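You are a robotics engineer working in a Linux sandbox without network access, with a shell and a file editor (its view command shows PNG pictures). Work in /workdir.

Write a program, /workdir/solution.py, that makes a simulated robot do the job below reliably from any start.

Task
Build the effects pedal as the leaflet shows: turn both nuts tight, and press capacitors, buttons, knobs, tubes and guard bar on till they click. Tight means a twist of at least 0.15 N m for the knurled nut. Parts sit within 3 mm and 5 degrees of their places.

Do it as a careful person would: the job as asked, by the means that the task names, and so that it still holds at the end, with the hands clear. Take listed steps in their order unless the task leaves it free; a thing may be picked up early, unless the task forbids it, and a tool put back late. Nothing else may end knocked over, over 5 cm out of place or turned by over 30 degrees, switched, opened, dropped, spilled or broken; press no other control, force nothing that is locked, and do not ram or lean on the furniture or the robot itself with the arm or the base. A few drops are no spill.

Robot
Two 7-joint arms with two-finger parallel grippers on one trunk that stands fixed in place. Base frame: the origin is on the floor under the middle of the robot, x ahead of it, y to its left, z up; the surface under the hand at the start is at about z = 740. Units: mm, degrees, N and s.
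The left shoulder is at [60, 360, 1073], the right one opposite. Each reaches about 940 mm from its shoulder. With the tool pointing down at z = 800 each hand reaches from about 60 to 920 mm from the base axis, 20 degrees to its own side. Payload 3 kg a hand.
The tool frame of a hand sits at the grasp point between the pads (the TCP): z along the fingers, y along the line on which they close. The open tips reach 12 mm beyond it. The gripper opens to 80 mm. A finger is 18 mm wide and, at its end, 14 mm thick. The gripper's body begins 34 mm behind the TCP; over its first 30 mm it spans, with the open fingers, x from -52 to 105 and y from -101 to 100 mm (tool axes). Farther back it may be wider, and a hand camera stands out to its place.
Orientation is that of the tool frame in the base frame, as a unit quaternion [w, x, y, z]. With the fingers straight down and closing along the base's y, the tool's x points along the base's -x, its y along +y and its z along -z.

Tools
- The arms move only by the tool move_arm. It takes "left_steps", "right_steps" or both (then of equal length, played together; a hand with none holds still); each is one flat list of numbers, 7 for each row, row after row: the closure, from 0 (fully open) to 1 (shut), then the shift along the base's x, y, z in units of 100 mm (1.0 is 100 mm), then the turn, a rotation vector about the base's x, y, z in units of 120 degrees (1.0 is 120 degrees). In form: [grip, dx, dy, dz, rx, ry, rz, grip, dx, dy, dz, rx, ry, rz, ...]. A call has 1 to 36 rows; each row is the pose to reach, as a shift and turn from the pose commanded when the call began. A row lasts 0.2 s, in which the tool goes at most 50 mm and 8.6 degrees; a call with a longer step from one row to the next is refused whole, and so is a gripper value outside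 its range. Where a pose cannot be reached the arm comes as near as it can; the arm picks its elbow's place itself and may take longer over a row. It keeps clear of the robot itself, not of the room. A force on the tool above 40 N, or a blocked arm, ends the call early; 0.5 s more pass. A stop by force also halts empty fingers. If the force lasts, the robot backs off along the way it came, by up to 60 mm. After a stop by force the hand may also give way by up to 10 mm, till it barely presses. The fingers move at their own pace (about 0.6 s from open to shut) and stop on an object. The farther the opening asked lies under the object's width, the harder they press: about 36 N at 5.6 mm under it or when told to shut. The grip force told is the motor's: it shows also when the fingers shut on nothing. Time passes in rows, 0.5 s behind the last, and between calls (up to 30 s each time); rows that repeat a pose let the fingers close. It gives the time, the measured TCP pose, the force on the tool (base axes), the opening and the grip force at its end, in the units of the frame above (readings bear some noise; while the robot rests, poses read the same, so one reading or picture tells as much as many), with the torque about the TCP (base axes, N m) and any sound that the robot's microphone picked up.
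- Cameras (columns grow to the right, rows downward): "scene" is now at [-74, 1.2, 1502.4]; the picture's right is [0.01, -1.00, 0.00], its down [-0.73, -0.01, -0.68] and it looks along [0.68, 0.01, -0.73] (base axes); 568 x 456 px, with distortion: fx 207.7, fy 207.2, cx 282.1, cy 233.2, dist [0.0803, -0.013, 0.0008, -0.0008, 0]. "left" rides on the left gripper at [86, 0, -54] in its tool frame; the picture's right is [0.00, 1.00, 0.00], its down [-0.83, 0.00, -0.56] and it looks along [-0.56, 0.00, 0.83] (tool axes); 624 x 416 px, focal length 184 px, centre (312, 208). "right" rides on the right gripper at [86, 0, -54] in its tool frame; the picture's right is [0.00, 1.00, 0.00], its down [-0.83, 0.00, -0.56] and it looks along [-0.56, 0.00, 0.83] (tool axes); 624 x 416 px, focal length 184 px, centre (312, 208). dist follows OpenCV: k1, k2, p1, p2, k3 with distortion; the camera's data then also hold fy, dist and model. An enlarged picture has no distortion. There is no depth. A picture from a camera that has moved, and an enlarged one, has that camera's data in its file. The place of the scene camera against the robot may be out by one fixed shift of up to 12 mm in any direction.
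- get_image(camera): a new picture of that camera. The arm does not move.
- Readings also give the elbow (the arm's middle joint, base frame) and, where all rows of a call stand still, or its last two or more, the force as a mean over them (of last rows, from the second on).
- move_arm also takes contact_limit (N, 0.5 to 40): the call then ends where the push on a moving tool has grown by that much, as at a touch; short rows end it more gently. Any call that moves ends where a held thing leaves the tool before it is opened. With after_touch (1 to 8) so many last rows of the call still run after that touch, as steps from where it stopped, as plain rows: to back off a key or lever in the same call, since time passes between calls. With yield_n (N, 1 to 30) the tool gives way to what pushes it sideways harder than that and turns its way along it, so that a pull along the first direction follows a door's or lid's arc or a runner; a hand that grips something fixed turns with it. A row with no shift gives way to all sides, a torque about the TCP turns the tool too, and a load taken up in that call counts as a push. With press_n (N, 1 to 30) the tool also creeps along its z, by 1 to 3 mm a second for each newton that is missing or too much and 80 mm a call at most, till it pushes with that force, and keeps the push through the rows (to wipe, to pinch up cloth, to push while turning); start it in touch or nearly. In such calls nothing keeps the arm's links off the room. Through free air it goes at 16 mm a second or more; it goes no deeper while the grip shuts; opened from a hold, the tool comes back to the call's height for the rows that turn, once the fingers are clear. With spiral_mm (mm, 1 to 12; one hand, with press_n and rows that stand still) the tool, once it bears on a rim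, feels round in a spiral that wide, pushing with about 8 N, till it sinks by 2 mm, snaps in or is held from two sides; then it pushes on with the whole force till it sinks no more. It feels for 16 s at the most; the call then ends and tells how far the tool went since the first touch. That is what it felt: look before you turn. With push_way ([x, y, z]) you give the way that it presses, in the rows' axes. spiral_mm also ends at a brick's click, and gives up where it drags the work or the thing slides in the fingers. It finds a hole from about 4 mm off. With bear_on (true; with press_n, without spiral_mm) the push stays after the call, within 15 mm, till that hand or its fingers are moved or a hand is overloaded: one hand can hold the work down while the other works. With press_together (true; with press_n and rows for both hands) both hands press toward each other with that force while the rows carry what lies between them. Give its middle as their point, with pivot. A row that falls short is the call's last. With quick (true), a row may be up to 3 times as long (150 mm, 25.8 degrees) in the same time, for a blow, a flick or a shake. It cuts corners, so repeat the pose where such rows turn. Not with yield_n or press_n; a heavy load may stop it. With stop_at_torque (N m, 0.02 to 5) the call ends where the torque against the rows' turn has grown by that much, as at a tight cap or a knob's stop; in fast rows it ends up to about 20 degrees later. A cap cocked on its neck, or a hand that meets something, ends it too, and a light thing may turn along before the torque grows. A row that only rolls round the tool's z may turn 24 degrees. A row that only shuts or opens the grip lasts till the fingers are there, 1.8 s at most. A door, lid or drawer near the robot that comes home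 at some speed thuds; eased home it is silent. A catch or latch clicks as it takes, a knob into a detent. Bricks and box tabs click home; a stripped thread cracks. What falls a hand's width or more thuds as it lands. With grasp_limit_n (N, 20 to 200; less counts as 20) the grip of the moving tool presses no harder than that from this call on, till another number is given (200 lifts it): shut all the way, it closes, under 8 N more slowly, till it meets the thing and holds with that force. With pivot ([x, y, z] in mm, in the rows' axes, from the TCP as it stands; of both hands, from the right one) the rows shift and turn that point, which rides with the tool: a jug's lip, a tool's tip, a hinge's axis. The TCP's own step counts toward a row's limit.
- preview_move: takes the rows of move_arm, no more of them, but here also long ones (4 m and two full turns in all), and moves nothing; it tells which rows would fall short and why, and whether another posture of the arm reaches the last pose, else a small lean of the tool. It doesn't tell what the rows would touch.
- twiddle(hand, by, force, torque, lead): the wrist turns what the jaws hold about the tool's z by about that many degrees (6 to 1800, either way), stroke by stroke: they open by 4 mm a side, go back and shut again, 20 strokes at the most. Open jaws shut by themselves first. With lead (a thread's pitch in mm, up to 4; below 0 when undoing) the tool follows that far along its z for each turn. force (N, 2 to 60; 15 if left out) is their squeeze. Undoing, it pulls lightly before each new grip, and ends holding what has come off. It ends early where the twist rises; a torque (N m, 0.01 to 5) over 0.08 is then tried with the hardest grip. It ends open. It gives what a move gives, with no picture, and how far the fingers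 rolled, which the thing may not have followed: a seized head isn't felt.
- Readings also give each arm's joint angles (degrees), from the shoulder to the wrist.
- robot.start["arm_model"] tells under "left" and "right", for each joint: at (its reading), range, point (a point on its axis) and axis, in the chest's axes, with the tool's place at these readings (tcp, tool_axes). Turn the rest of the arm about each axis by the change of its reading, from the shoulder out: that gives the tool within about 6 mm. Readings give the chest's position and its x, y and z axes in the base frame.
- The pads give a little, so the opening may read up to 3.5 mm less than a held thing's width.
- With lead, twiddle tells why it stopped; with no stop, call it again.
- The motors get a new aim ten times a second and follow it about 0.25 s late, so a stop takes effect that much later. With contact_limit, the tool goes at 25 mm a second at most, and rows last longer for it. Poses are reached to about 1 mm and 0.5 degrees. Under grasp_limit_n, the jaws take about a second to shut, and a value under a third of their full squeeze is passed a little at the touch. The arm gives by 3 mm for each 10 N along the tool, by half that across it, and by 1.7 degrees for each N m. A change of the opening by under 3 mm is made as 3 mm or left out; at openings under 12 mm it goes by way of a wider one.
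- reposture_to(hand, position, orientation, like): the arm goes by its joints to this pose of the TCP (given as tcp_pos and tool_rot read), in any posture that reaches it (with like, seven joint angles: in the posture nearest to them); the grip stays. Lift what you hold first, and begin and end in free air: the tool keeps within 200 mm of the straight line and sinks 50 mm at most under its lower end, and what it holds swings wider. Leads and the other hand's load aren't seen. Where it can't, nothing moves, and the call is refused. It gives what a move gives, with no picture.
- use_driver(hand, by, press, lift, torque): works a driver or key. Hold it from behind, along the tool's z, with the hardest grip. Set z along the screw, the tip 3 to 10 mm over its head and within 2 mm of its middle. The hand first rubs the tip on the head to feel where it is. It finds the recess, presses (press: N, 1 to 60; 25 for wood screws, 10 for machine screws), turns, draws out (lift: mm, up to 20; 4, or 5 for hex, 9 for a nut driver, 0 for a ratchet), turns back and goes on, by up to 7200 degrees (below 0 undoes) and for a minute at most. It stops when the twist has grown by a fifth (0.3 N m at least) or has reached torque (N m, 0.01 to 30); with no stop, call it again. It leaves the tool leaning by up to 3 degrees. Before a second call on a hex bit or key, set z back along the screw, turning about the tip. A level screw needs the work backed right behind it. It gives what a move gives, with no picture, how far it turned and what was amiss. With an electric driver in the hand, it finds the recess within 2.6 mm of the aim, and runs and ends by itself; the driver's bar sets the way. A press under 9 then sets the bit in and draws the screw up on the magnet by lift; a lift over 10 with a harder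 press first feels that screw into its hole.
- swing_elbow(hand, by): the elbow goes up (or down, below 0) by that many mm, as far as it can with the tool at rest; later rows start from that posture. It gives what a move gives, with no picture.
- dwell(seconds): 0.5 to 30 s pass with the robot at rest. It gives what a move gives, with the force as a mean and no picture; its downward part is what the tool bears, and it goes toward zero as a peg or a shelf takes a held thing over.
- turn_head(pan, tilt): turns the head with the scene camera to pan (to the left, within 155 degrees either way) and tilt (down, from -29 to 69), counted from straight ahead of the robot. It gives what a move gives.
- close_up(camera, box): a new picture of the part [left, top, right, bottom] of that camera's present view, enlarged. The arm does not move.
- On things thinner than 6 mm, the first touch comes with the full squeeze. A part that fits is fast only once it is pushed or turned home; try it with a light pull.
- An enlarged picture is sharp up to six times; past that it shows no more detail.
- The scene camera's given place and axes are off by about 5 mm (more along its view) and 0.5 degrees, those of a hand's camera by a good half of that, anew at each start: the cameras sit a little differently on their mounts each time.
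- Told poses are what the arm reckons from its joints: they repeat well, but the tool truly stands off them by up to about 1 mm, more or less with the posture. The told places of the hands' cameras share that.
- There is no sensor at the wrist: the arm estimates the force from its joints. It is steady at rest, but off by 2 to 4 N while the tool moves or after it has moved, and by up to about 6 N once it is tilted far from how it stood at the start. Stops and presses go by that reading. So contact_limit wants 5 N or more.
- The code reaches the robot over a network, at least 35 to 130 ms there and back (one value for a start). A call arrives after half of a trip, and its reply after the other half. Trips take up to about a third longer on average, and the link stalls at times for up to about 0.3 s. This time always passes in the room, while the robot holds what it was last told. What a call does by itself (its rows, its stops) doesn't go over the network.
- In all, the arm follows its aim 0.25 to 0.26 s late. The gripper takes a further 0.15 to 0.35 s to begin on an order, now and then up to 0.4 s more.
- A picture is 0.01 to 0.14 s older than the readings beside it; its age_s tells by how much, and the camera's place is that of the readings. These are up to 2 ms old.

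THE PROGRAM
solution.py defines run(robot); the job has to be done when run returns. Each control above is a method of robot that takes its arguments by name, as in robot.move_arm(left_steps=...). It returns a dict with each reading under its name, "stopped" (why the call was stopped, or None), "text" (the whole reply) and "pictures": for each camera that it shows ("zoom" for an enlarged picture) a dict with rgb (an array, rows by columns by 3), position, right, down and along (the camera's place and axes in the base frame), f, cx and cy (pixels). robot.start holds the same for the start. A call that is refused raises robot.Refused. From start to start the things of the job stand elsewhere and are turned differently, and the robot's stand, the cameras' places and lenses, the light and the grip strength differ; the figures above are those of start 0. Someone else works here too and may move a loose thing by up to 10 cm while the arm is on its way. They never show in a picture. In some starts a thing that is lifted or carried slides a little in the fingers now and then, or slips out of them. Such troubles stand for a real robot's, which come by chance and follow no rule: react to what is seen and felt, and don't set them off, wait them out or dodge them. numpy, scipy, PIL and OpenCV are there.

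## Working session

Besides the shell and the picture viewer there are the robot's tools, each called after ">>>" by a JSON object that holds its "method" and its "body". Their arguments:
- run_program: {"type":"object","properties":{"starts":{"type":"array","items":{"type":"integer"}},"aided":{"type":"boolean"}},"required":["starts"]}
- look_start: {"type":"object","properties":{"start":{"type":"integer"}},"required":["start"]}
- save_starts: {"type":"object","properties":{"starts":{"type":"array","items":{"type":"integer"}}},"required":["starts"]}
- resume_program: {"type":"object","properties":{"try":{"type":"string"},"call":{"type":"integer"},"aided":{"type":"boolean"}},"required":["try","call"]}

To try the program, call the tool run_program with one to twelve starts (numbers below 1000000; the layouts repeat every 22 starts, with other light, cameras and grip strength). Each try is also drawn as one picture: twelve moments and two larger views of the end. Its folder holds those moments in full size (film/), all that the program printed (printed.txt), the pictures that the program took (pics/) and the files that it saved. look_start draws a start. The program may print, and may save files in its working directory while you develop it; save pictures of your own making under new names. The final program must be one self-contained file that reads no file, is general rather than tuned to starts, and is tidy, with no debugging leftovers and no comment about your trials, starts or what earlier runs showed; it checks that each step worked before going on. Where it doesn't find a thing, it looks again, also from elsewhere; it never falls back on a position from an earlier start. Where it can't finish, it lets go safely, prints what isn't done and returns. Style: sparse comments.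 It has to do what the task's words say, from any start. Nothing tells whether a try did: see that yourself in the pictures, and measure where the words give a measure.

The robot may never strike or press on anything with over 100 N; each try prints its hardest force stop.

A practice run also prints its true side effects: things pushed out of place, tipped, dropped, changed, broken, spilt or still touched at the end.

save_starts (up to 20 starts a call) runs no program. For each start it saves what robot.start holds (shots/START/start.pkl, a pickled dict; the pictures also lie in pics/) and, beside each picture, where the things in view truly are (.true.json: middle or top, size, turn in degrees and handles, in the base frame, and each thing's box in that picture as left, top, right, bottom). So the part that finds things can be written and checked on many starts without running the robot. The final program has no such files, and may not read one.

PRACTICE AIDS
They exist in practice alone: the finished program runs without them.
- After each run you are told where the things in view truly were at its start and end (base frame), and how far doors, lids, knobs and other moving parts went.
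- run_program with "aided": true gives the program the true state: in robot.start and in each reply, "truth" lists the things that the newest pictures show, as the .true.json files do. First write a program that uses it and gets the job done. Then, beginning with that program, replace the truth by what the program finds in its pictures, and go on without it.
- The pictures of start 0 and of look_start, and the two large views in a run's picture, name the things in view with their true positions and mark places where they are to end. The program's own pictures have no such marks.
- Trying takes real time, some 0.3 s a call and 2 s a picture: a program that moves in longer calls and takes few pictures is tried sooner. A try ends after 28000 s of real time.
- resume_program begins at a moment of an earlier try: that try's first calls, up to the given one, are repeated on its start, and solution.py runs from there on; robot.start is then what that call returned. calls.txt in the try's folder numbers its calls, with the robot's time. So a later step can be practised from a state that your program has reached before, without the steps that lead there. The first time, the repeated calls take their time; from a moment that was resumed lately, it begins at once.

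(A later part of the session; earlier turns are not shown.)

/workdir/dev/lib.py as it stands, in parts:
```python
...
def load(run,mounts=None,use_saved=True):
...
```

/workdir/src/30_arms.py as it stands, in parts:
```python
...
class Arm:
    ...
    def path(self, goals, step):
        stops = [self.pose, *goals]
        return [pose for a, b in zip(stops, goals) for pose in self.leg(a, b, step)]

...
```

```bash
cd /workdir; cat src/30_arms.py; cat src/05_dev.py; grep -ah "^lower nut" runs/02[5-9]*/log.txt | awk '{gsub(/[][]/," "); print $5}' | sort -n | uniq -c | tr '\n' ';'
```

```text
# ---------------------------------------------------------------- the arms

DOWN = np.diag([-1.0, 1.0, -1.0])
TIP, PAD, FINGER = 12.1, 8.75, 14.1
EYE = vec(85.7, 0, -53.8)


class Trouble(Exception):
    """Something went otherwise than planned."""


class Lost(Trouble):
    """Things are no longer where they were seen."""


class Stuck(Exception):
    """The job can't be finished."""


def downward(yaw):
    return turn(Z, yaw) @ DOWN


def hand_solids(width):
    steps = ((0, FINGER, -6.4, TIP), (8, 20, -15, -6.4), (9, 26, -34, -15))
    fingers = [Box((-PAD, PAD), (s * (width / 2 + a), s * (width / 2 + b)), (lo, hi))
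               for s in (-1, 1) for a, b, lo, hi in steps]
    return fingers + [Box((-12, 12), (-101, 101), (-50, -34)), Box((-20, 20), (-101, 101), (-110, -50))]


def wrist_solids():
    return [Box((-52, 0), (-18, 18), (-90, -42)), Box((70, 106), (-13, 13), (-88, -44)), Post(48, (-135, -110)),
            Post(88, (-260, -135))]


@cache
def finger_points(width):
    levels = ((TIP, 4.5, 0, FINGER), (10.8, 7.4, 0, FINGER), (7.5, PAD, 0, FINGER), (3, PAD, 0, FINGER),
              (-2, PAD, 0, FINGER), (-7, PAD, 0, 15), (-14, 10, 12, 20), (-22, 11, 10, 26), (-29, 11, 10, 26))
    return vec(*[(u * x, s * (width / 2 + y), z) for z, x, a, b in levels for s in (-1, 1)
                 for u in (-1, -0.35, 0.35, 1) for y in np.linspace(a, b, 4)])


def body_points():
    levels = ((11, -34, 88), (14, -46, 100), (16, -56, 101), (18, -66, 101), (20, -78, 101), (22, -89, 101), (23, -100, 101))
    P = [(s * x, y, z) for x, z, end in levels for s in (-1, 1) for y in np.linspace(-end, end, 19)]
    P += [(0, y, -34) for y in np.linspace(-88, 88, 19)] + [(0, s * end, z) for _, z, end in levels for s in (-1, 1)]
    P += list(grid((-28, -40, -52), (-18, -6, 6, 18), (-42, -58, -74, -90)))
    P += [(x, y, z) for x, z in ((88, -44), (79, -51), (70, -58), (97, -58), (84, -66), (106, -72), (60, -72), (48, -77), (36, -82))
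          for y in (-13, 0, 13)]
    P += [r * heading(a) + z * Z for r, z in ((48, -110), (88, -135), (60, -200)) for a in range(0, 360, 15)]
    return vec(*P)


BODY = body_points()


class Arm:
    def __init__(self, rig, name):
        self.rig, self.robot, self.name = rig, rig.robot, name
        self.side = 1 if name == "left" else -1
        start = self.robot.start
        chest = Pose(start["chest position"], np.array(start["chest axes"]).T)
        self.shoulder = chest @ start["arm_model"][name]["point"][0]
        self.lens = start["pictures"][name]
        axes = Rotation.from_matrix(vec(*(self.lens[key] for key in ("right", "down", "along"))).T)
        self.mount = Mount(self.pose.inv @ Pose(self.lens["position"], axes.as_matrix()))
        self.opening, self.squeeze, self.parked = 80.0, 200, False
        self.load = self.grasp = self.in_hand = self.origin = None
        self.failures, self.balks = [], 0

    def reading(self, key):
        return self.rig.state[f"{self.name}_{key}"]

    @property
    def pose(self):
        w, x, y, z = self.reading("tool_rot")
        return Pose(self.reading("tcp_pos"), Rotation.from_quat([x, y, z, w]).as_matrix())

    @property
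    def width(self):
        return float(self.reading("width"))

    @property
    def force(self):
        return np.array(self.reading("contact_force"), float)

    @property
    def wound(self):
        """How far the last joint is from the middle of its range, counted like a yaw."""
        return self.side * (self.reading("joint angles")[6] + 45)

    def azimuth(self, p):
        return bearing(p - self.shoulder)

    def wrist(self, pose):
        """The tool's lean, its yaw, and how far that yaw is from the middle of the last joint's range."""
        tilt, azimuth = swing(-Z, pose.axis), self.azimuth(pose.p - 207 * pose.axis)
        lean, bias = rotvec(tilt), 0.2 * self.wound
        middle = azimuth - 45 * self.side - 0.9 * lean @ heading(azimuth)
        off = wrap(bearing(-(tilt.T @ pose.R)[:, 0]) - middle - bias) + bias
        return lean, middle + off, off

    def slack(self, pose):
        """How much further the arm could stretch, in mm."""
        d = pose.p - 207 * pose.axis - self.shoulder
        along = d @ pose.axis
        return 719 - np.hypot(along, norm(d - along * pose.axis) - 88)

    def strain(self, pose):
        """How awkward the pose is for the arm; infinite if it is out of reach."""
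        if pose.axis[2] > -0.5 or not 4 < (slack := self.slack(pose)) < 500:
            return np.inf
        twist, across = abs(self.wrist(pose)[2]), -self.side * pose.p[1]
        if twist > 142 or across > 320:
            return np.inf
        return float(3 * ramp(slack, 35, 0) + 3 * ramp(slack, 450, 500) + twist / 150 + 3 * ramp(twist, 110, 142)
                     + 6 * ramp(across, 60, 320) + 3 * (1 + pose.axis[2]))

    def dread(self, pose):
        """A cost for each time that the arm has failed at much the same pose."""
        return 5 * sum(norm(gap[:3]) < 15 and norm(gap[3:]) < 14 for gap in map(pose.gap, self.failures))

    def between(self, a, b, shares):
        (lean0, yaw0, _), (lean1, yaw1, _) = self.wrist(a), self.wrist(b)
        return [Pose(a.p + s * (b.p - a.p), spin(lean0 + s * (lean1 - lean0)) @ downward(yaw0 + s * (yaw1 - yaw0)))
                for s in shares]

    def leg(self, a, b, step):
        (lean0, yaw0, _), (lean1, yaw1, _) = self.wrist(a), self.wrist(b)
        n = max(norm(b.p - a.p) / step, (norm(lean1 - lean0) + 1.1 * abs(yaw1 - yaw0)) / 8)
        pace = np.ones(int(np.ceil(n + 1e-6)))
        if n > 2 and step > 10:
            pace = np.r_[0.5, pace[1:], 0.5]
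        return self.between(a, b, np.cumsum(pace) / pace.sum())

    def rows(self, poses):
        start = self.pose
        return [float(v) for pose in poses for v in (1 - self.opening / 80, *(start.gap(pose) / np.repeat([100, 120], 3)))]

    def play(self, poses, **options):
        self.parked = False
        reply = self.rig.call("move_arm", **{self.name + "_steps": self.rows(poses)}, **options)
        for arm in self.rig.arms:
            if arm.load and (arm.width < 0.7 * arm.grasp.least or arm is self and "left the tool" in reply["text"]):
                name, arm.load = arm.load.kind.name, None
                raise Lost(f"the {name} slipped out of the {arm.name} hand")
        return reply

    def path(self, goals, step):
        stops = [self.pose, *goals]
        return [pose for a, b in zip(stops, goals) for pose in self.leg(a, b, step)]

    def move(self, *goals, step=45, **options):
        """Goes through the goals; tells whether it got to the last one unstopped."""
        path = self.path(goals, step)
        while path:
            n = 1
            while n < min(35, len(path)) and norm(self.pose.gap(path[n])[3:]) < 160:
                n += 1
            rows, path = path[:n], path[n:]
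            reply = self.play(rows + rows[-1:], **options)
            miss = self.pose.gap(rows[-1])
            if reply["stopped"] or norm(miss[:3]) > 4 or norm(miss[3:]) > 1.5:
                return False
        return True

    def approach(self, goal, way=-Z, stages=(5, 2, 0)):
        """Nears a goal along one way in stages, each of which works off what the joints' friction has left."""
        for short in stages:
            self.move(goal.shifted(-short * way), step=20)

    @property
    def twisted(self):
        return abs(self.reading("joint angles")[2]) > 70

    def untwist(self):
        """Brings the elbow back up over the line from the shoulder to the hand."""
        like = [-self.side * self.azimuth(self.pose.p), 5, 0, 130, 0, 50, 0]
        try:
            self.rig.call("reposture_to", hand=self.name, position=list(self.reading("tcp_pos")),
                          orientation=list(self.reading("tool_rot")), like=like)
        except Trouble as refusal:
            log('refused', refusal)  #DEV
            self.rig.call("swing_elbow", hand=self.name, by=150)

    def roll(self, p, off):
        """Turns the tool, upright at a point, to a place in the last joint's range; gives how far it turned."""
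        _, yaw, before = self.wrist(self.pose)
        self.move(Pose(p, downward(yaw - before + off)))
        return self.wrist(self.pose)[2] - before

    def grip(self, opening, squeeze=200):
        self.opening = float(np.clip(opening, 0, 80))
        options = {"grasp_limit_n": squeeze} if squeeze != self.squeeze else {}
        self.squeeze = squeeze
        self.play([self.pose] * 3, **options)
        return self.width

    def look(self, points, margin=0.0):
        """An enlarged picture that takes in the points."""
        height, width = self.lens["rgb"].shape[:2]
        v = (self.pose @ self.mount.pose).inv @ np.reshape(points, (-1, 3))
        depth = np.maximum(v[:, 2:], 30)
        uv = vec(self.lens["cx"], self.lens["cy"]) + self.lens["f"] * v[:, :2] / depth
        pad = self.lens["f"] * margin / depth * np.linalg.norm(v, axis=1, keepdims=True) / depth
        lo, hi, full = (uv - pad).min(0), (uv + pad).max(0), vec(width, height)
        size = full * np.clip(((hi - lo) / full).max(), 1 / 6, 1)
        corner = np.clip((lo + hi - size) / 2, 0, full - size)
        reply = self.rig.call("close_up", camera=self.name, box=[int(round(v)) for v in (*corner, *(corner + size))])
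        blinds = [(arm.pose, hand_solids(arm.width)) for arm in self.rig.arms]
        picture = Picture(reply["pictures"]["zoom"], self.mount, self.pose, blinds)
        note_picture(picture, self)  #DEV
        return picture


class Rig:
    def __init__(self, robot):
        self.robot, self.state, self.heard = robot, dict(robot.start), ""
        self.arms = self.left, self.right = Arm(self, "left"), Arm(self, "right")

    def other(self, arm):
        return self.right if arm is self.left else self.left

    def call(self, tool, **arguments):
        try:
            reply = getattr(self.robot, tool)(**arguments)
        except self.robot.Refused as refusal:
            raise Trouble(f"{tool} was refused: {refusal}") from refusal
        self.state.update(reply)
        self.heard += reply["text"]
        note_call(tool, arguments, reply)  #DEV
        return reply
import time, pickle, numpy as np
DEV = dict(log=None, n=0, pics=[], tag='', t0=time.time(), truth=None, t=0)
def log(*a):
    if DEV['log'] is None: DEV['log'] = open('log.txt', 'w') if DEV.get('live') else __import__('sys').stdout
    with np.printoptions(precision=1, suppress=True, linewidth=200):
        print(*[round(float(x), 2) if isinstance(x, (float, np.floating)) else x for x in a], file=DEV['log'], flush=True)
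def note_call(tool, args, r):
    DEV['n'] += 1
    if r.get('truth'): DEV['truth'] = r['truth']
    DEV['t'] = r.get('t', DEV['t'])
    if tool == 'close_up': return
    h = args.get('hand') or ('left' if 'left_steps' in args else 'right')
    extra = [l[:170] for l in r['text'].split('\n') if not l.startswith(('left_', 'right_', 'chest', 'head', 't:', 'stops so far')) and 'joints allow' not in l]
    opt = {k: v for k, v in args.items() if not k.endswith('steps') and k not in ('hand', 'position', 'orientation', 'like')}
    log(f"  .{DEV['n']} {tool[:4]} {h[0]}", r.get(h + '_tcp_pos'), 'F', r.get(h + '_contact_force'), 'w', r.get(h + '_width'), 'j', [int(v) for v in r.get(h + '_joint angles', [])], opt or '', *extra)
def note_picture(p, arm):
    p.id = len(DEV['pics'])
    DEV['pics'].append(dict(n=DEV['n'], tag=DEV['tag'], hand=arm.name, tool=(p.tool.p, p.tool.R), cam=(p.mount.pose.p, p.mount.pose.R), cast=p.mount.cast,
        arms=[((a.pose.p, a.pose.R), a.width) for a in arm.rig.arms], truth=DEV['truth'],
        loads=[a.load and (a.load.kind.name, a.in_hand.p.copy(), a.in_hand.R.copy()) for a in arm.rig.arms],
        things=[(t.kind.name, t.pose.p, t.pose.R, t.fixed) for t in DEV['job'].bench.things if t.kind.edges], level=DEV['job'].bench.level))
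    DEV['tag'] = ''
    pickle.dump(DEV['pics'], open('index.pkl', 'wb'))
def true_of(name, near):
    ts = [t for t in DEV['truth'] or [] if name.split()[-1] in t['name'] and (name.split()[0] in t['name'])]
    if not ts: return ''
    t = min(ts, key=lambda t: np.linalg.norm(np.array(t['centre']) - near))
    return f"TRUE d {(np.array(t['centre']) - near).round(1)} tilt {t['tilt']} yaw {t['yaw']}"
def dump_bench(job):
    b = job.bench
    pickle.dump(dict(middle=b.middle, mat=(b.mat.p, b.mat.R), half=b.half, bare=np.packbits(b.bare), things=[(t.kind.name, t.pose.p, t.pose.R, t.kind.solids[0].__dict__ if t.kind.name == 'holder' else None) for t in b.things]), open('bench.pkl', 'wb'))
def nut_yaw(job, arm, p, step):
    if step == 260 or not DEV['truth']: return ''
    arm.look(p, 20)
    return 'YAW', [t['yaw'] for t in DEV['truth'] if 'base' in t['name'] or 'nut' in t['name'] and np.linalg.norm(np.array(t['centre']) - p) < 25]
DEV['nut'] = nut_yaw
      1 -0.4;      3 5.7;      1 5.8;      5 5.9;      3 6.;      4 6.1;      6 6.2;      2 6.3;      3 6.4;      2 6.5;      2 6.7;      1 6.8;      1 6.9;
```

```bash
cd /workdir; ls runs/029_start44 | head -20; ls runs/029_start44/pics | wc -l; ls runs/029_start44/film; python - <<'E'
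import pickle,glob
for s in (44,47,48,51):
    P=pickle.load(open(f'runs/029_start{s}/index.pkl','rb'))
    last=None
    for i,p in enumerate(P):
        ts=[t for t in p['truth'] if 'button' in t['name'] and t['centre'][2]>800]
        cur=[(t['name'],t['centre'][2],t['tilt']) for t in ts]
        if ts and cur!=last: print(s,i,p['n'],cur)
        last=cur
print(ts)
E
```

```text
bench.pkl
calls.txt
film
film.png
index.pkl
log.txt
pics
printed.txt
solution.py
324
00_0s.png
01_56s.png
02_109s.png
03_152s.png
04_215s.png
05_300s.png
06_471s.png
07_655s.png
08_814s.png
09_951s.png
10_1173s.png
11_1352s.png
44 85 450 [('foot button', 867.0, 0)]
44 87 453 [('foot button', 837.0, 0)]
44 89 461 [('foot button', 818.0, 0)]
44 94 485 [('foot button', 868.0, 0), ('foot button', 818.0, 0)]
44 96 488 [('foot button', 837.0, 0), ('foot button', 818.0, 0)]
44 98 496 [('foot button', 818.0, 0), ('foot button', 818.0, 0)]
44 100 507 [('foot button', 816.0, 0), ('foot button', 818.0, 0)]
47 117 483 [('foot button', 868.0, 0)]
47 119 486 [('foot button', 836.0, 0)]
47 121 494 [('foot button', 818.0, 0)]
47 123 504 [('foot button', 816.0, 0)]
47 126 518 [('foot button', 866.0, 1), ('foot button', 816.0, 0)]
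47 128 521 [('foot button', 837.0, 1), ('foot button', 816.0, 0)]
47 130 529 [('foot button', 818.0, 0), ('foot button', 816.0, 0)]
48 74 392 [('foot button', 866.0, 1)]
48 76 395 [('foot button', 837.0, 0)]
48 78 403 [('foot button', 818.0, 0)]
48 93 443 [('foot button', 818.0, 0), ('foot button', 867.0, 1)]
48 95 446 [('foot button', 818.0, 0), ('foot button', 837.0, 1)]
48 97 457 [('foot button', 818.0, 0), ('foot button', 816.0, 0)]
51 79 434 [('foot button', 868.0, 0)]
51 81 437 [('foot button', 837.0, 0)]
51 83 445 [('foot button', 818.0, 0)]
51 86 460 [('foot button', 866.0, 0), ('foot button', 818.0, 0)]
51 88 463 [('foot button', 837.0, 0), ('foot button', 818.0, 0)]
51 90 474 [('foot button', 816.0, 0), ('foot button', 818.0, 0)]
[{'name': 'foot button', 'centre': [620.0, 43.0, 816.0], 'size': [23.0, 23.0, 15.0], 'yaw': -65.0, 'tilt': 0, 'foot_top_z': [809.0, 824.0]}, {'name': 'foot button', 'centre': [619.0, -61.0, 818.0], 'size': [23.0, 23.0, 15.0], 'yaw': 54.0, 'tilt': 0, 'foot_top_z': [810.0, 825.0]}]
```

```bash
cd /workdir; python - <<'E'
import pickle,glob,collections,os
c=collections.Counter()
for d in sorted(glob.glob('runs/02[0-8]_start*')):
    if not os.path.exists(d+'/index.pkl'): continue
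    P=pickle.load(open(d+'/index.pkl','rb'))
    T=[p['truth'] for p in P if p['truth']]
    if not T: continue
    seen={}
    for tr in T[-12:]:
        for t in tr:
            if any(k in t['name'] for k in ('button','knob','tube')) and 800<t['centre'][2]<822: seen[(t['name'],round(t['centre'][1]/20))]=t['centre'][2]
    for (n,_),z in seen.items(): c[n.split()[-1],z]+=1
print(sorted(c.items()))
E
cat > solution.py <<'E'
import numpy as np
def run(robot):
    def mv(g, d, n=3, **k):
        rows = []
        for i in range(1, n + 1): rows += [g, *(np.array(d) * i / n / 100).tolist(), 0, 0, 0]
        rows += rows[-7:]
        r = robot.move_arm(left_steps=rows, **k)
        print(g, d, r['left_tcp_pos'], r['left_contact_force'], r['left_width'], [l for l in r['text'].split('\n') if 'heard' in l or 'stopped' in l])
        return r
    def look():
        r = robot.close_up(camera='left', box=[200, 100, 424, 300])
        print([(t['name'], t['centre']) for t in r['truth'] if 'button' in t['name'] or 'base' in t['name']])
    print(robot.start['left_tool_rot'])
    mv(1, (0, 0, 6)); look()
    mv(0.55, (0, 0, 0)); mv(0.55, (0, 0, -20)); mv(1, (0, 0, 0)); mv(1, (0, 0, 3)); look(); mv(1, (0, 0, 2)); look(); mv(1, (0, 0, -5)); look()
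    mv(0.55, (0, 0, 0)); mv(0.55, (0, 0, 20)); mv(1, (0, 0, 0)); look()
    mv(1, (0, 0, -6)); look()
    for _ in range(6):
        mv(1, (0, 0, -3)); look()
    mv(1, (0, 0, 40)); look()
E
```

```text
[(('button', 816.0), 48), (('knob', 807.0), 72), (('tube', 811.0), 49)]
```

>>> {"method": "resume_program", "body": {"try": "029_start44", "call": 468, "aided": true}}

```text
start 44: the program ran to its end; ended at 921 s after 31 calls; force stops 1, the hardest at 40 N; side effects: none; picture: runs/030_start44/film.png
truly, at the start (base frame, mm): circuit board middle [557.0, 211.0, 777.0], turned 63.0 degrees; transformer middle [524.0, -37.0, 761.0], turned 139.0 degrees; pedal cover middle [690.0, 185.0, 772.0], turned -90.0 degrees; blue capacitor middle [772.0, -10.0, 756.0], turned 145.0 degrees; blue capacitor middle [723.0, 53.0, 756.0], turned 123.0 degrees; knurled nut middle [533.0, -301.0, 754.0], turned 96.0 degrees; knurled nut middle [477.0, -332.0, 754.0], turned -31.0 degrees; foot button middle [755.0, -173.0, 756.0], turned 64.0 degrees; foot button middle [672.0, -335.0, 756.0], turned 96.0 degrees; cream knob middle [481.0, -246.0, 757.0], turned -93.0 degrees; yellow knob middle [792.0, -274.0, 757.0], turned -60.0 degrees; teal knob middle [829.0, -319.0, 749.0], turned -103.0 degrees; amplifier tube middle [483.0, -104.0, 759.0], turned -49.0 degrees; amplifier tube middle [705.0, -274.0, 759.0], turned 110.0 degrees; guard bar middle [740.0, -290.0, 783.0], turned -90.0 degrees; pedal base middle [655.0, -60.0, 783.0], turned -90.0 degrees
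truly, at the end (base frame, mm): circuit board middle [681.0, -59.0, 787.0], turned -91.0 degrees; transformer middle [621.0, -59.0, 772.0], turned 89.0 degrees; pedal cover middle [654.0, -59.0, 778.0], turned -91.0 degrees; blue capacitor middle [696.0, -7.0, 779.0], turned 38.0 degrees; blue capacitor middle [694.0, -113.0, 779.0], turned 130.0 degrees; knurled nut middle [619.0, -6.0, 802.0], turned 107.0 degrees; knurled nut middle [618.0, -110.0, 802.0], turned -12.0 degrees; foot button middle [755.0, -173.0, 756.0], turned 64.0 degrees; foot button middle [620.0, -7.0, 818.0], turned 127.0 degrees; cream knob middle [482.0, -246.0, 757.0], turned -93.0 degrees; yellow knob middle [793.0, -274.0, 757.0], turned -60.0 degrees; teal knob middle [829.0, -319.0, 749.0], turned -103.0 degrees; amplifier tube middle [484.0, -104.0, 759.0], turned -49.0 degrees; amplifier tube middle [706.0, -274.0, 759.0], turned 110.0 degrees; guard bar middle [741.0, -290.0, 783.0], turned -90.0 degrees; pedal base middle [655.0, -59.0, 783.0], turned -91.0 degrees
, 0.3] 35.9 []
1 (0, 0, 0) [619.1, -8.4, 822.8] [1.7, 2.5, 0.1] 21.5 []
1 (0, 0, 3) [618.8, -9.0, 823.4] [1.0, 0.2, -6.3] 21.5 []
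[('foot button', [755.0, -173.0, 756.0]), ('foot button', [619.0, -8.0, 818.0]), ('pedal base', [654.0, -59.0, 783.0])]
1 (0, 0, 2) [619.1, -9.3, 825.3] [1.4, -1.3, -7.0] 21.5 []
[('foot button', [755.0, -173.0, 756.0]), ('foot button', [619.0, -8.0, 820.0]), ('pedal base', [654.0, -59.0, 785.0])]
1 (0, 0, -5) [618.9, -7.6, 822.7] [-1.7, 3.7, -0.4] 21.5 []
[('foot button', [755.0, -173.0, 756.0]), ('foot button', [619.0, -6.0, 818.0]), ('pedal base', [654.0, -58.0, 783.0])]
0.55 (0, 0, 0) [618.9, -7.5, 822.7] [0.4, -0.5, 0.1] 35.5 []
0.55 (0, 0, 20) [618.9, -8.8, 842.3] [0.8, 1.3, -1.0] 35.5 []
1 (0, 0, 0) [618.9, -8.8, 842.3] [0.8, 1.2, -1.1] 0.0 []
[('foot button', [755.0, -173.0, 756.0]), ('foot button', [619.0, -6.0, 818.0]), ('pedal base', [654.0, -58.0, 783.0])]
1 (0, 0, -6) [619.3, -8.5, 836.7] [-1.4, 1.1, -0.2] 0.0 []
[('foot button', [755.0, -173.0, 756.0]), ('foot button', [619.0, -6.0, 818.0]), ('pedal base', [654.0, -58.0, 783.0])]
1 (0, 0, -3) [619.2, -8.5, 836.7] [-2.4, 2.3, 5.1] 0.0 []
[('foot button', [755.0, -173.0, 756.0]), ('foot button', [619.0, -6.0, 818.0]), ('pedal base', [654.0, -58.0, 783.0])]
1 (0, 0, -3) [619.4, -8.4, 836.6] [-2.5, 5.6, 11.8] 0.0 []
[('foot button', [755.0, -173.0, 756.0]), ('foot button', [619.0, -6.0, 818.0]), ('pedal base', [654.0, -58.0, 783.0])]
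1 (0, 0, -3) [619.6, -8.3, 836.6] [-3.9, 6.9, 17.7] 0.0 []
[('foot button', [755.0, -173.0, 756.0]), ('foot button', [619.0, -6.0, 818.0]), ('pedal base', [654.0, -59.0, 783.0])]
1 (0, 0, -3) [619.8, -8.2, 836.5] [-5.6, 8.4, 23.6] 0.0 []
[('foot button', [755.0, -173.0, 756.0]), ('foot button', [619.0, -6.0, 818.0]), ('pedal base', [655.0, -59.0, 783.0])]
1 (0, 0, -3) [620.0, -8.1, 836.7] [-7.5, 10.5, 30.0] 0.0 []
[('foot button', [755.0, -173.0, 756.0]), ('foot button', [620.0, -6.0, 818.0]), ('pedal base', [655.0, -59.0, 783.0])]
1 (0, 0, -3) [621.3, -8.2, 836.8] [0.4, 1.3, 1.9] 0.0 ['stopped in row 4 (left hand): the force on the tool passed its limit at 40 N (the readings are from after the stop); the commanded pose is now the measured one']
[('foot button', [755.0, -173.0, 756.0]), ('foot button', [620.0, -7.0, 818.0]), ('pedal base', [655.0, -59.0, 783.0])]
1 (0, 0, 40) [620.7, -7.9, 875.7] [-0.5, 0.8, -1.0] 0.0 []
[('foot button', [755.0, -173.0, 756.0]), ('foot button', [620.0, -7.0, 818.0]), ('pedal base', [655.0, -59.0, 783.0])]
```

```bash
cd /workdir; cat src/40_sight.py; cat dev/x_lie2.py
```

```text
# ---------------------------------------------------------------- finding things

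TRAY = 9
CELL = 1.5
FAINT, SURE = 0.4, 0.58


class Thing:
    def __init__(self, kind, pose, score=1.0):
        self.kind, self.pose, self.score = kind, pose, score
        self.fixed = kind.name in ("base", "stand", "leaflet", "holder")
        self.inspected = self.carried = self.cleared = False
        self.setbacks = 0

    @property
    def pose(self):
        return self._pose

    @pose.setter
    def pose(self, pose):
        self._pose, self.points = pose, pose @ self.kind.points
        self.bounds = self.points.min(0), self.points.max(0)

    @property
    def sure(self):
        return self.fixed or self.score > SURE

    def distance(self, P):
        return self.kind.distance(self.pose.inv @ P)

    def overlaps(self, other):
        return (norm(self.pose.p - other.pose.p) < self.kind.size + other.kind.size and
                min(other.distance(np.vstack([self.points, self.pose.p])).min(), self.distance(other.points).min()) < -3)


class Bench:
    """The mat on its tray, the table around it, and what is known to be on them."""

    def __init__(self, middle):
        self.level, self.middle, self.things, self.mistakes = middle[2], middle, [], []
        self.mat, self.half, self.front = Pose(middle), vec(400, 500), -np.inf
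        xs, ys = np.arange(-250, 235, CELL), np.arange(-460, 460, CELL)
        self.cells = middle + grid(xs, ys, [0]).reshape(len(xs), len(ys), 3)
        self.bare = np.zeros(self.cells.shape[:2], bool)

    def of(self, kind):
        return [thing for thing in self.things if thing.kind is kind]

    def with_things(self, things):
        bench = copy(self)
        bench.things = list(things)
        return bench

    def inside(self, P):
        """How far within the tray's border."""
        return (self.half - abs((self.mat.inv @ P)[..., :2])).min(-1)

    def floor(self, P, overhang=0):
        return self.level - TRAY * (self.inside(P) < -overhang)

    def support(self, p):
        """The height of the surface under a point."""
        heights = [self.floor(p, 4)]
        for thing in self.things:
            deck, q = thing.kind.deck, thing.pose.inv @ p
            if deck and q[2] > deck.hi[2] and (abs(q[:2]) < deck.hi[:2]).all():
                heights.append((thing.pose @ vec(*q[:2], deck.hi[2]))[2])
        return max(heights)

    def over_floor(self, P):
        above = P[:, 2] - self.level
        return np.minimum(above + TRAY, np.maximum(above, -self.inside(P)))

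    def clearance(self, P, ignore=(), limit=20):
        """The distance of each point from the nearest thing, up to the limit."""
        gap, lo, hi = np.full(len(P), float(limit)), P.min(0) - limit, P.max(0) + limit
        for thing in self.things:
            low, high = thing.bounds
            if thing not in ignore and (low < hi).all() and (high > lo).all():
                near = ((P > low - limit) & (P < high + limit)).all(1)
                if near.any():
                    gap[near] = np.minimum(gap[near], thing.distance(P[near]))
        return gap

    def screened(self, P, eye, own):
        """The share of the points that large things hide from the eye."""
        near = [t for t in self.things if t.kind.big and t not in own and norm(t.pose.p - P[0]) < 300]
        return float(hidden(P, eye, [Placed(solid, t.pose) for t in near for solid in t.kind.opaque], 0).mean())

    def rectangle(self, mask):
        """The pose and half sizes of the smallest rectangle around the cells."""
        centre, size, degrees = cv2.minAreaRect((self.cells[mask] - self.middle)[:, :2].astype(np.float32))
        return Pose(self.middle + vec(*centre, 0), turn(Z, degrees)), vec(*size) / 2


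class View:
    """Pictures from one camera position, laid out on the bench's cells at a height over the mat or over a thing's deck."""

    def __init__(self, pictures, bench, height=10, on=None):
        self.pictures, self.bench, self.eye = pictures, bench, pictures[0].camera.p
        self.ground = (on.pose @ on.kind.deck.hi)[2] if on else bench.level
        self.P = P = bench.cells + (self.ground - bench.level + height) * Z
        self.tints, self.source = np.zeros(P.shape, np.float32), np.full(P.shape[:2], -1)
        best = np.zeros(P.shape[:2])
        if on:
            best[(abs((bench.of(BASE)[0].pose.inv @ P)[..., :2]) > BASE.deck.hi[:2] + 10).any(-1)] = np.inf
        for k, picture in enumerate(pictures):
            uv = picture.project(P)
            merit = np.minimum(np.minimum(uv, vec(picture.width, picture.height) - uv).min(-1), 60) * picture.f
            take = merit > best
            take[take] = picture.shows(P[take])
            self.tints[take], self.source[take], best[take] = picture.tint(P[take]), k, merit[take]
        self.free = (self.source >= 0).astype(np.uint8)

    def slid(self, P, z):
        """The points, moved along their lines of sight to a level."""
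        return self.eye + (P - self.eye) * (z - self.eye[2]) / np.minimum(P[..., 2:] - self.eye[2], -40)

    def blank(self, thing):
        for P in (thing.pose @ solid.points for solid in thing.kind.solids):
            if self.ground == self.bench.level or P[:, 2].max() > self.ground + 1:
                cells = (self.slid(P, self.P[0, 0, 2]) - self.P[0, 0]) / CELL
                hull = cv2.convexHull(np.round(cells[:, 1::-1]).astype(np.int32))
                cv2.fillConvexPoly(self.free, hull, 0)
                cv2.polylines(self.free, [hull], True, 0, 3)

    def peaks(self, cue, radius, count):
        """The cells around which a patch of the cue stands out most."""
        cue = (cue * self.free).astype(np.float32)
        narrow, wide = (cv2.GaussianBlur(cue, (0, 0), k * radius / CELL) for k in (0.7, 1.6))
        response, found = (narrow - 0.8 * wide) * (self.source >= 0), []
        while len(found) < count and response.max() > 0.035:
            found.append(np.unravel_index(response.argmax(), response.shape))
            cv2.circle(response, (int(found[-1][1]), int(found[-1][0])), int(1.8 * radius / CELL), 0, -1)
        return found

    def sightings(self, kind, count):
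        within = self.bench.inside(self.P) > {STAND: 14, BAR: -50}.get(kind, -np.inf)
        cue = kind.cue(self.tints) * within * (self.P[..., 0] > self.bench.front + 8)
        height = {COVER: 30, TRANSFORMER: 20}.get(kind, 10)
        radius = {BAR: 66, TUBE: 16}.get(kind, 30 if kind.patch > 30 else 10)
        found = []
        for cell in self.peaks(cue, kind.patch, count):
            point = self.slid(self.P[cell], self.ground + self.bench.floor(self.P[cell]) - self.bench.level + height)
            around = point + 0.6 * kind.size * grid((-1, 0, 1), (-1, 0, 1), [0])
            shown = [p for p in self.pictures if p.shows(around).any()] if kind.big else []
            thing = locate(kind, point, shown or [self.pictures[self.source[cell]]], self.bench, radius)
            thing.score *= 1 - 0.4 * ramp(-self.bench.inside(thing.pose.p), 50, 110)
            found.append(thing)
        return [thing for thing in found if thing.pose.p[0] > self.bench.front]


def agreement(kind, pose, pictures):
    """How much more the part's place than its surroundings has the part's colour."""
    inside, outside = [], []
    for picture in pictures:
        spots = pose @ kind.spots
        halo = pose.p + (kind.size + 5) * rim(1, 0, ANY)[:, 0] @ swing(Z, picture.camera.p - pose.p).T
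        if kind is BAR:
            halo = pose @ np.vstack([kind.spots * vec(1, 1 + 0.2 * s, 1) + 12 * s * Z for s in SIDES])
        spots, halo = spots[picture.shows(spots)], halo[picture.shows(halo)]
        for P, rates in ((spots, inside), (halo, outside)):
            tints = picture.tint(P)
            if len(halo) > 4:
                tints[:, 2] = picture.light(P) - np.median(picture.light(halo))
            rates += list(kind.cue(tints))
    return np.mean(inside or [0]) - (2 if kind is BAR else 0 if kind.big else 1) * np.mean(outside or [0])


def rated(kind, fit, pictures):
    """The fitted thing with a score. Shiny parts mirror their neighbours, so from close by their edges count most."""
    tint = ramp(agreement(kind, fit.pose, pictures), 0.05, 0.7 if kind is STAND else 0.5)
    shiny = kind is BAR or kind in (TUBE, NUT) and pictures[0].scale(fit.pose.p) > 3.5
    least = 0.7 if shiny else 0.3
    edges = ramp(fit.seen, 0.15, 0.55) * {TUBE: fit.quality / 0.75, BAR: 2 * fit.quality - 0.35}.get(kind, fit.quality)
    return Thing(kind, fit.pose, float((least + (1 - least) * tint) * edges))


def best(things):
    return max(things, key=lambda thing: thing.score)


def tilts(pose, degrees):
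    return [pose.nudged(np.r_[0, 0, 0, degrees * heading(a)]) for a in range(0, 360, 60)]


def locate(kind, point, pictures, bench, radius):
    """The thing that best explains the pictures, lying at rest within the radius of the point."""
    step = 5 if kind.patch > 30 else 4 if kind is BAR else 2
    poses = [Pose((*point[:2], bench.support(point) + height), R) for R, height in kind.rests]
    if kind is STAND:
        poses = [pose.shifted(58 * s * pose.R[:, 1]) for pose in poses for s in SIDES]
    poses = sweep(kind, poses, pictures, level_shifts(radius, step), step)
    upright = [pose for pose in poses[3:] if kind.round and pose.axis[2] > 0.9]
    spread = (6, 6, 4, 5, 5, 5) if kind is BOARD else (6, 6, 1, 1, 1, 5) if kind.big else (4, 4, 1.5, 8, 8, 8)
    reaches = (6, 4, 3, 2, 1.2) if step > 2 else (2.5, 1.5, 1)
    return best(rated(kind, Fit(kind, pose, pictures, spread, reaches), pictures) for pose in poses[:3] + upright)


def flipped(pose):
    return pose @ Pose(R=turn(X, 180))


def resting(kind, R):
    """The nearest attitude in which the part lies flat, and the height of its origin then."""
    ups = [(s * rest[2], height) for rest, height in kind.rests for s in SIDES]
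    if kind.round:
        ups = [(np.sign(R[2, 2]) * Z, kind.half), (unit(R[2] * vec(1, 1, 0)), kind.radius)]
    up, height = max(ups, key=lambda rest: R[2] @ rest[0])
    return swing(R @ up, Z) @ R, height


def at_rest(kind, pose, bench):
    R, height = resting(kind, pose.R)
    return Pose((*pose.p[:2], bench.support(pose.p) + height), R)


def lies_flat(thing, bench, degrees=3):
    return norm(thing.pose.gap(at_rest(thing.kind, thing.pose, bench))[3:]) < degrees


def refine(thing, pictures, bench, radius=8):
    """The thing as close pictures show it: flat on the bench, unless a tilt explains them clearly better."""
    kind = thing.kind

    def fitted(pose, spread, reaches=(2.5, 1.5, 0.9, 0.6)):
        return rated(kind, Fit(kind, pose, pictures, spread, (*reaches, 0.8, 0.6)), pictures)

    free, level = (5, 5, 5, 15, 15, 15), (4, 4, 0.4, 1, 1, 8)
    starts = sweep(kind, [thing.pose], pictures, level_shifts(radius, 2), 2)
    if thing.inspected:
        spread = (3, 3, 0.5, 1, 1, 3) if lies_flat(thing, bench) else (3, 3, 1.5, 3, 3, 3)
        return best(fitted(pose, spread) for pose in [thing.pose] + starts)
    if not kind.big:
        starts.append(locate(kind, thing.pose.p, pictures, bench, radius).pose)
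    loose = best(fitted(pose, free) for pose in starts)
    if kind is BAR:
        loose = best([loose] + [fitted(pose, free, (12, 8, 5, 3, 2, 1.2)) for pose in starts + tilts(starts[0], 10)])
    if kind is BOARD:
        return loose
    flat = best(fitted(at_rest(kind, pose, bench), level) for pose in starts + [loose.pose])
    others = [t for t in bench.things if norm(t.pose.p - thing.pose.p) > 5]
    propped = abs(bench.inside(flat.pose.p)) < kind.size or any(t.distance(flat.points).min() < 1 for t in others)
    if not kind.big and (propped or flat.score < 0.6):
        loose = best([loose] + [fitted(pose, free, (3, 2, 1.3, 0.9)) for pose in tilts(loose.pose, 22)])
    return loose if loose.score > flat.score + (0.04 if propped and not lies_flat(loose, bench, 6) else 0.2) else flat


def tube_marks(pose, picture):
    """The higher, the better a light cap at the pose's top and a dark band between pins at its foot match the picture."""
    out = unit((pose.inv @ picture.camera.p) * vec(1, 1, 0))
    around = vec(*[turn(Z, a) @ out for a in range(-48, 49, 3)])

    def patch(r, lo, hi):
        return picture.light(pose @ (r * around + np.arange(lo, hi + 0.1, 0.5)[:, None, None] * Z))

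    def banding(light):
        return abs(light[3:] - light[:-3]).mean()

    cap, band, pins = patch(7.5, 17, 25), patch(6.4, -22.5, -19.5), [patch(6, -18, -15), patch(6, -26.5, -24)]
    return (cap.mean() - 2.6 * band.mean() + 0.8 * sum(light.mean() for light in pins)
            + 2 * (banding(patch(6.2, -25, -17)) - banding(cap)))


def right_way_round(thing, pictures):
    """The part's pose with z toward its top, and how clearly the pictures tell the ends apart."""
    poses = thing.pose, flipped(thing.pose)
    if thing.kind is TUBE:
        fits = [Fit(TUBE, pose, pictures, (4, 4, 0.4, 1, 1, 4), (2.5, 1.5, 0.9, 0.6)) for pose in poses]
        scores = [sum(6 * fit.quality + tube_marks(fit.pose, picture) for picture in pictures) for fit in fits]
        poses, marks = (thing.pose, fits[1].pose), (scores[0] - scores[1]) / 4
    elif thing.kind in (NUT, TRANSFORMER):
        marks = np.sign(thing.pose.axis[2])
    else:
        marks = sum(top_marks(thing, picture) for picture in pictures) if thing.kind.round else 1
    return poses[int(marks < 0)], abs(marks)


def top_marks(thing, picture):
    """Above zero if the end that the picture shows says that the part's z points to its top.
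    A capacitor's foot is blue; that of a button or knob has a hole, which doesn't show in deep shade."""
    kind, pose = thing.kind, thing.pose
    end = np.sign((picture.camera.p - pose.p) @ pose.axis)
    inner, outer = (pose @ np.concatenate([rim(0.36 * kind.radius + s * d, end * kind.half, ANY, n=48)[:, 0]
                                           for d in (1, 1.6, 2.2)]) for s in SIDES)
    facing = end * unit(picture.camera.p - inner[0]) @ pose.axis
    if picture.shows(inner).mean() < 0.9:
        return 0.0
    if kind is CAPACITOR:
        foot, lit = kind.cue(picture.tint(inner)).mean(), 1
    else:
        light = picture.light(outer).mean()
        foot, lit = ramp(light - picture.light(inner).mean(), 0.1, 0.28), ramp(light, 1.7, 2.6)
    return float(end * ramp(facing, 0.15, 0.45) * ((1 - foot) * lit - foot))


def aligned(kind, pose, reference):
    """Of the poses that look like this one, the nearest to the reference."""
    if kind.round:
        sign = 1 if kind is TUBE else np.sign(pose.axis @ reference.axis)
        return Pose(pose.p, swing(reference.axis, sign * pose.axis) @ reference.R)
    axes = [X, Y, Z] if kind is TRANSFORMER else [Z] if kind in (STAND, BAR) else []
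    return min([pose] + [pose @ Pose(R=turn(axis, 180)) for axis in axes], key=lambda p: norm(p.gap(reference)[3:]))


def mat_tint(picture, P):
    """The mat is the bluest large area on the table."""
    tints = picture.tint(P[picture.shows(P)]) + picture.mount.cast
    blue = tints[:, 1] - tints[:, 0]
    return np.median(tints[blue > np.percentile(blue, 80) - 0.12], 0) * vec(1, 1, 0)


def patches(mask, least):
    """The connected patches of a mask that cover at least so many square mm."""
    n, labels, stats, _ = cv2.connectedComponentsWithStats(mask.astype(np.uint8))
    return [labels == k for k in range(1, n) if stats[k, cv2.CC_STAT_AREA] * CELL ** 2 >= least]


def find_mat(bench, views):
    """Takes the mat's place, and that of the table's front edge, from views."""
    wood = np.any([(wooden(view.tints) > 0.4) & (view.free > 0) for view in views], 0)
    bench.front = bench.cells[np.argmax(wood.mean(1) > 0.35), 0, 0]
    plain = np.any([(like(view.tints, 0, 0, 0.11) > 0.4) & (view.free > 0) for view in views], 0)
    pieces = patches(cv2.morphologyEx(plain.astype(np.uint8), cv2.MORPH_OPEN, np.ones((5, 5))), 8000)
    if pieces:
        bench.mat, half = bench.rectangle(np.any(pieces, 0))
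        bench.half, bench.bare = half + 3.5, np.any(pieces, 0)
        bench.front = min(bench.front, bench.cells[bench.bare][:, 0].min())


def find_leaflet(bench, pictures):
    poses = [Pose(bench.middle + vec(220, 0, -TRAY), R) for R, _ in LEAFLET.rests]
    pose = sweep(LEAFLET, poses, pictures, grid(np.arange(-72, 73, 8), np.arange(-200, 201, 10), [0]), 8)[0]
    fit = Fit(LEAFLET, pose, pictures, (20, 20, 0.5, 0.1, 0.1, 5), (14, 10, 7, 5))
    return Thing(LEAFLET, fit.pose if fit.quality > 0.4 else Pose(bench.middle + vec(180, 0, -TRAY)), fit.quality)


def find_holders(bench, views):
    """The wooden rails and rings on the mat, as blocks to keep clear of."""
    wood = np.any([(wooden(view.tints) > 0.4) & (view.free > 0) for view in views], 0) & (bench.inside(bench.cells) > 14)
    holders = []
    for patch in patches(cv2.morphologyEx(wood.astype(np.uint8), cv2.MORPH_OPEN, np.ones((2, 2))), 90):
        pose, (a, b) = bench.rectangle(patch)
        solid = Post(max(a, b), (0, 12)) if min(a, b) > 0.8 * max(a, b) else Box((-a, a), (-b, b), (0, 9))
        holders.append(Thing(Kind("holder", [solid], None, None, [], 0, np.hypot(a, b) + 6, []), pose))
    return holders


def stood(stand):
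    """The bar's pose in its stand."""
    return stand.pose.shifted(43 * Z)


def holds_bar(stand, pictures):
    fit = Fit(BAR, stood(stand), pictures, (1, 1, 1, 1, 1, 1))
    return fit.quality > 0.5 and fit.seen > 0.5


def take_stock(bench, views, wanted):
    """Adds the things that the views show to the bench, up to the wanted number of each kind.
    Those seen but faintly so far have to give way to better ones."""
    def admit(found):
        for thing in sorted(found, key=lambda t: -t.score):
            mistaken = any(kind is thing.kind and norm(p - thing.pose.p) < 8 for kind, p in bench.mistakes)
            solid = [t for t in bench.things if t.kind.cue and (t.kind, thing.kind) != (STAND, BAR)]
            if (thing.score > FAINT and len(bench.of(thing.kind)) < wanted[thing.kind] and not mistaken
                    and not any(thing.overlaps(t) for t in solid)):
                for new in [thing] + [Thing(BAR, stood(thing))] * (thing.kind is STAND):
                    bench.things.append(new)
                    for view in views:
                        view.blank(new)

    def seek(kind):
        lacking = wanted[kind] - len(bench.of(kind))
        if lacking <= 0:
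            return []
        found = [thing for view in views for thing in view.sightings(kind, 2 if kind.patch > 30 else lacking + 3)]
        return found + [thing for thing in faint if thing.kind is kind]

    faint = [thing for thing in bench.things if not thing.sure]
    bench.things = [thing for thing in bench.things if thing.sure]
    for view in views:
        for thing in bench.things:
            view.blank(thing)
    if BAR in wanted:
        admit(Thing(BAR, stood(stand)) for stand in bench.of(STAND) if any(holds_bar(stand, v.pictures) for v in views))
    for kind in wanted:
        if kind.size > 25 and not kind.round and kind is not BAR:
            admit(seek(kind))
    admit([thing for kind in wanted if kind.round and kind not in (NUT, CREAM_KNOB) for thing in seek(kind)])
    admit([thing for kind in wanted if kind in (NUT, CREAM_KNOB) for thing in seek(kind)])
    if BAR in wanted:
        admit(seek(BAR))
def tb():
    ts = {t['name']: t for t in DEV['truth'] or []}
    b, c = ts.get('guard bar'), ts.get('pedal cover')
    if b and c: log('   TB', np.array(b['centre']) - c['centre'] - vec(40, 0, 49), 'tilt', b['tilt'], 'yaw', b['yaw'] - c['yaw'], {k: v for k, v in b.items() if k in ('size', 'up', 'axes', 'top')})
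_play = Arm.play
def play(self, poses, **o):
    r = _play(self, poses, **o)
    if self.load and self.load.kind is BAR and self.in_hand.R[2, 2] < -0.6: tb()
    return r
Arm.play = play
def work(self):
    self.persist(self.set_up, None, 3)
    self.persist(lambda: self.advance(COVER), COVER, 4)
    log("GRIP", [(a.grip(0), a.reading("grip_force"), a.grip(80)) for a in self.arms])
    self.persist(lambda: self.advance(NUT), NUT, 8)
    bar = self.loose(BAR)[0]
    def topple():
        self.inspect(bar); self.carry(bar)
    self.persist(topple, BAR, 1)
    self.persist(lambda: self.advance(BAR), BAR, 3)
Job.work = work
```

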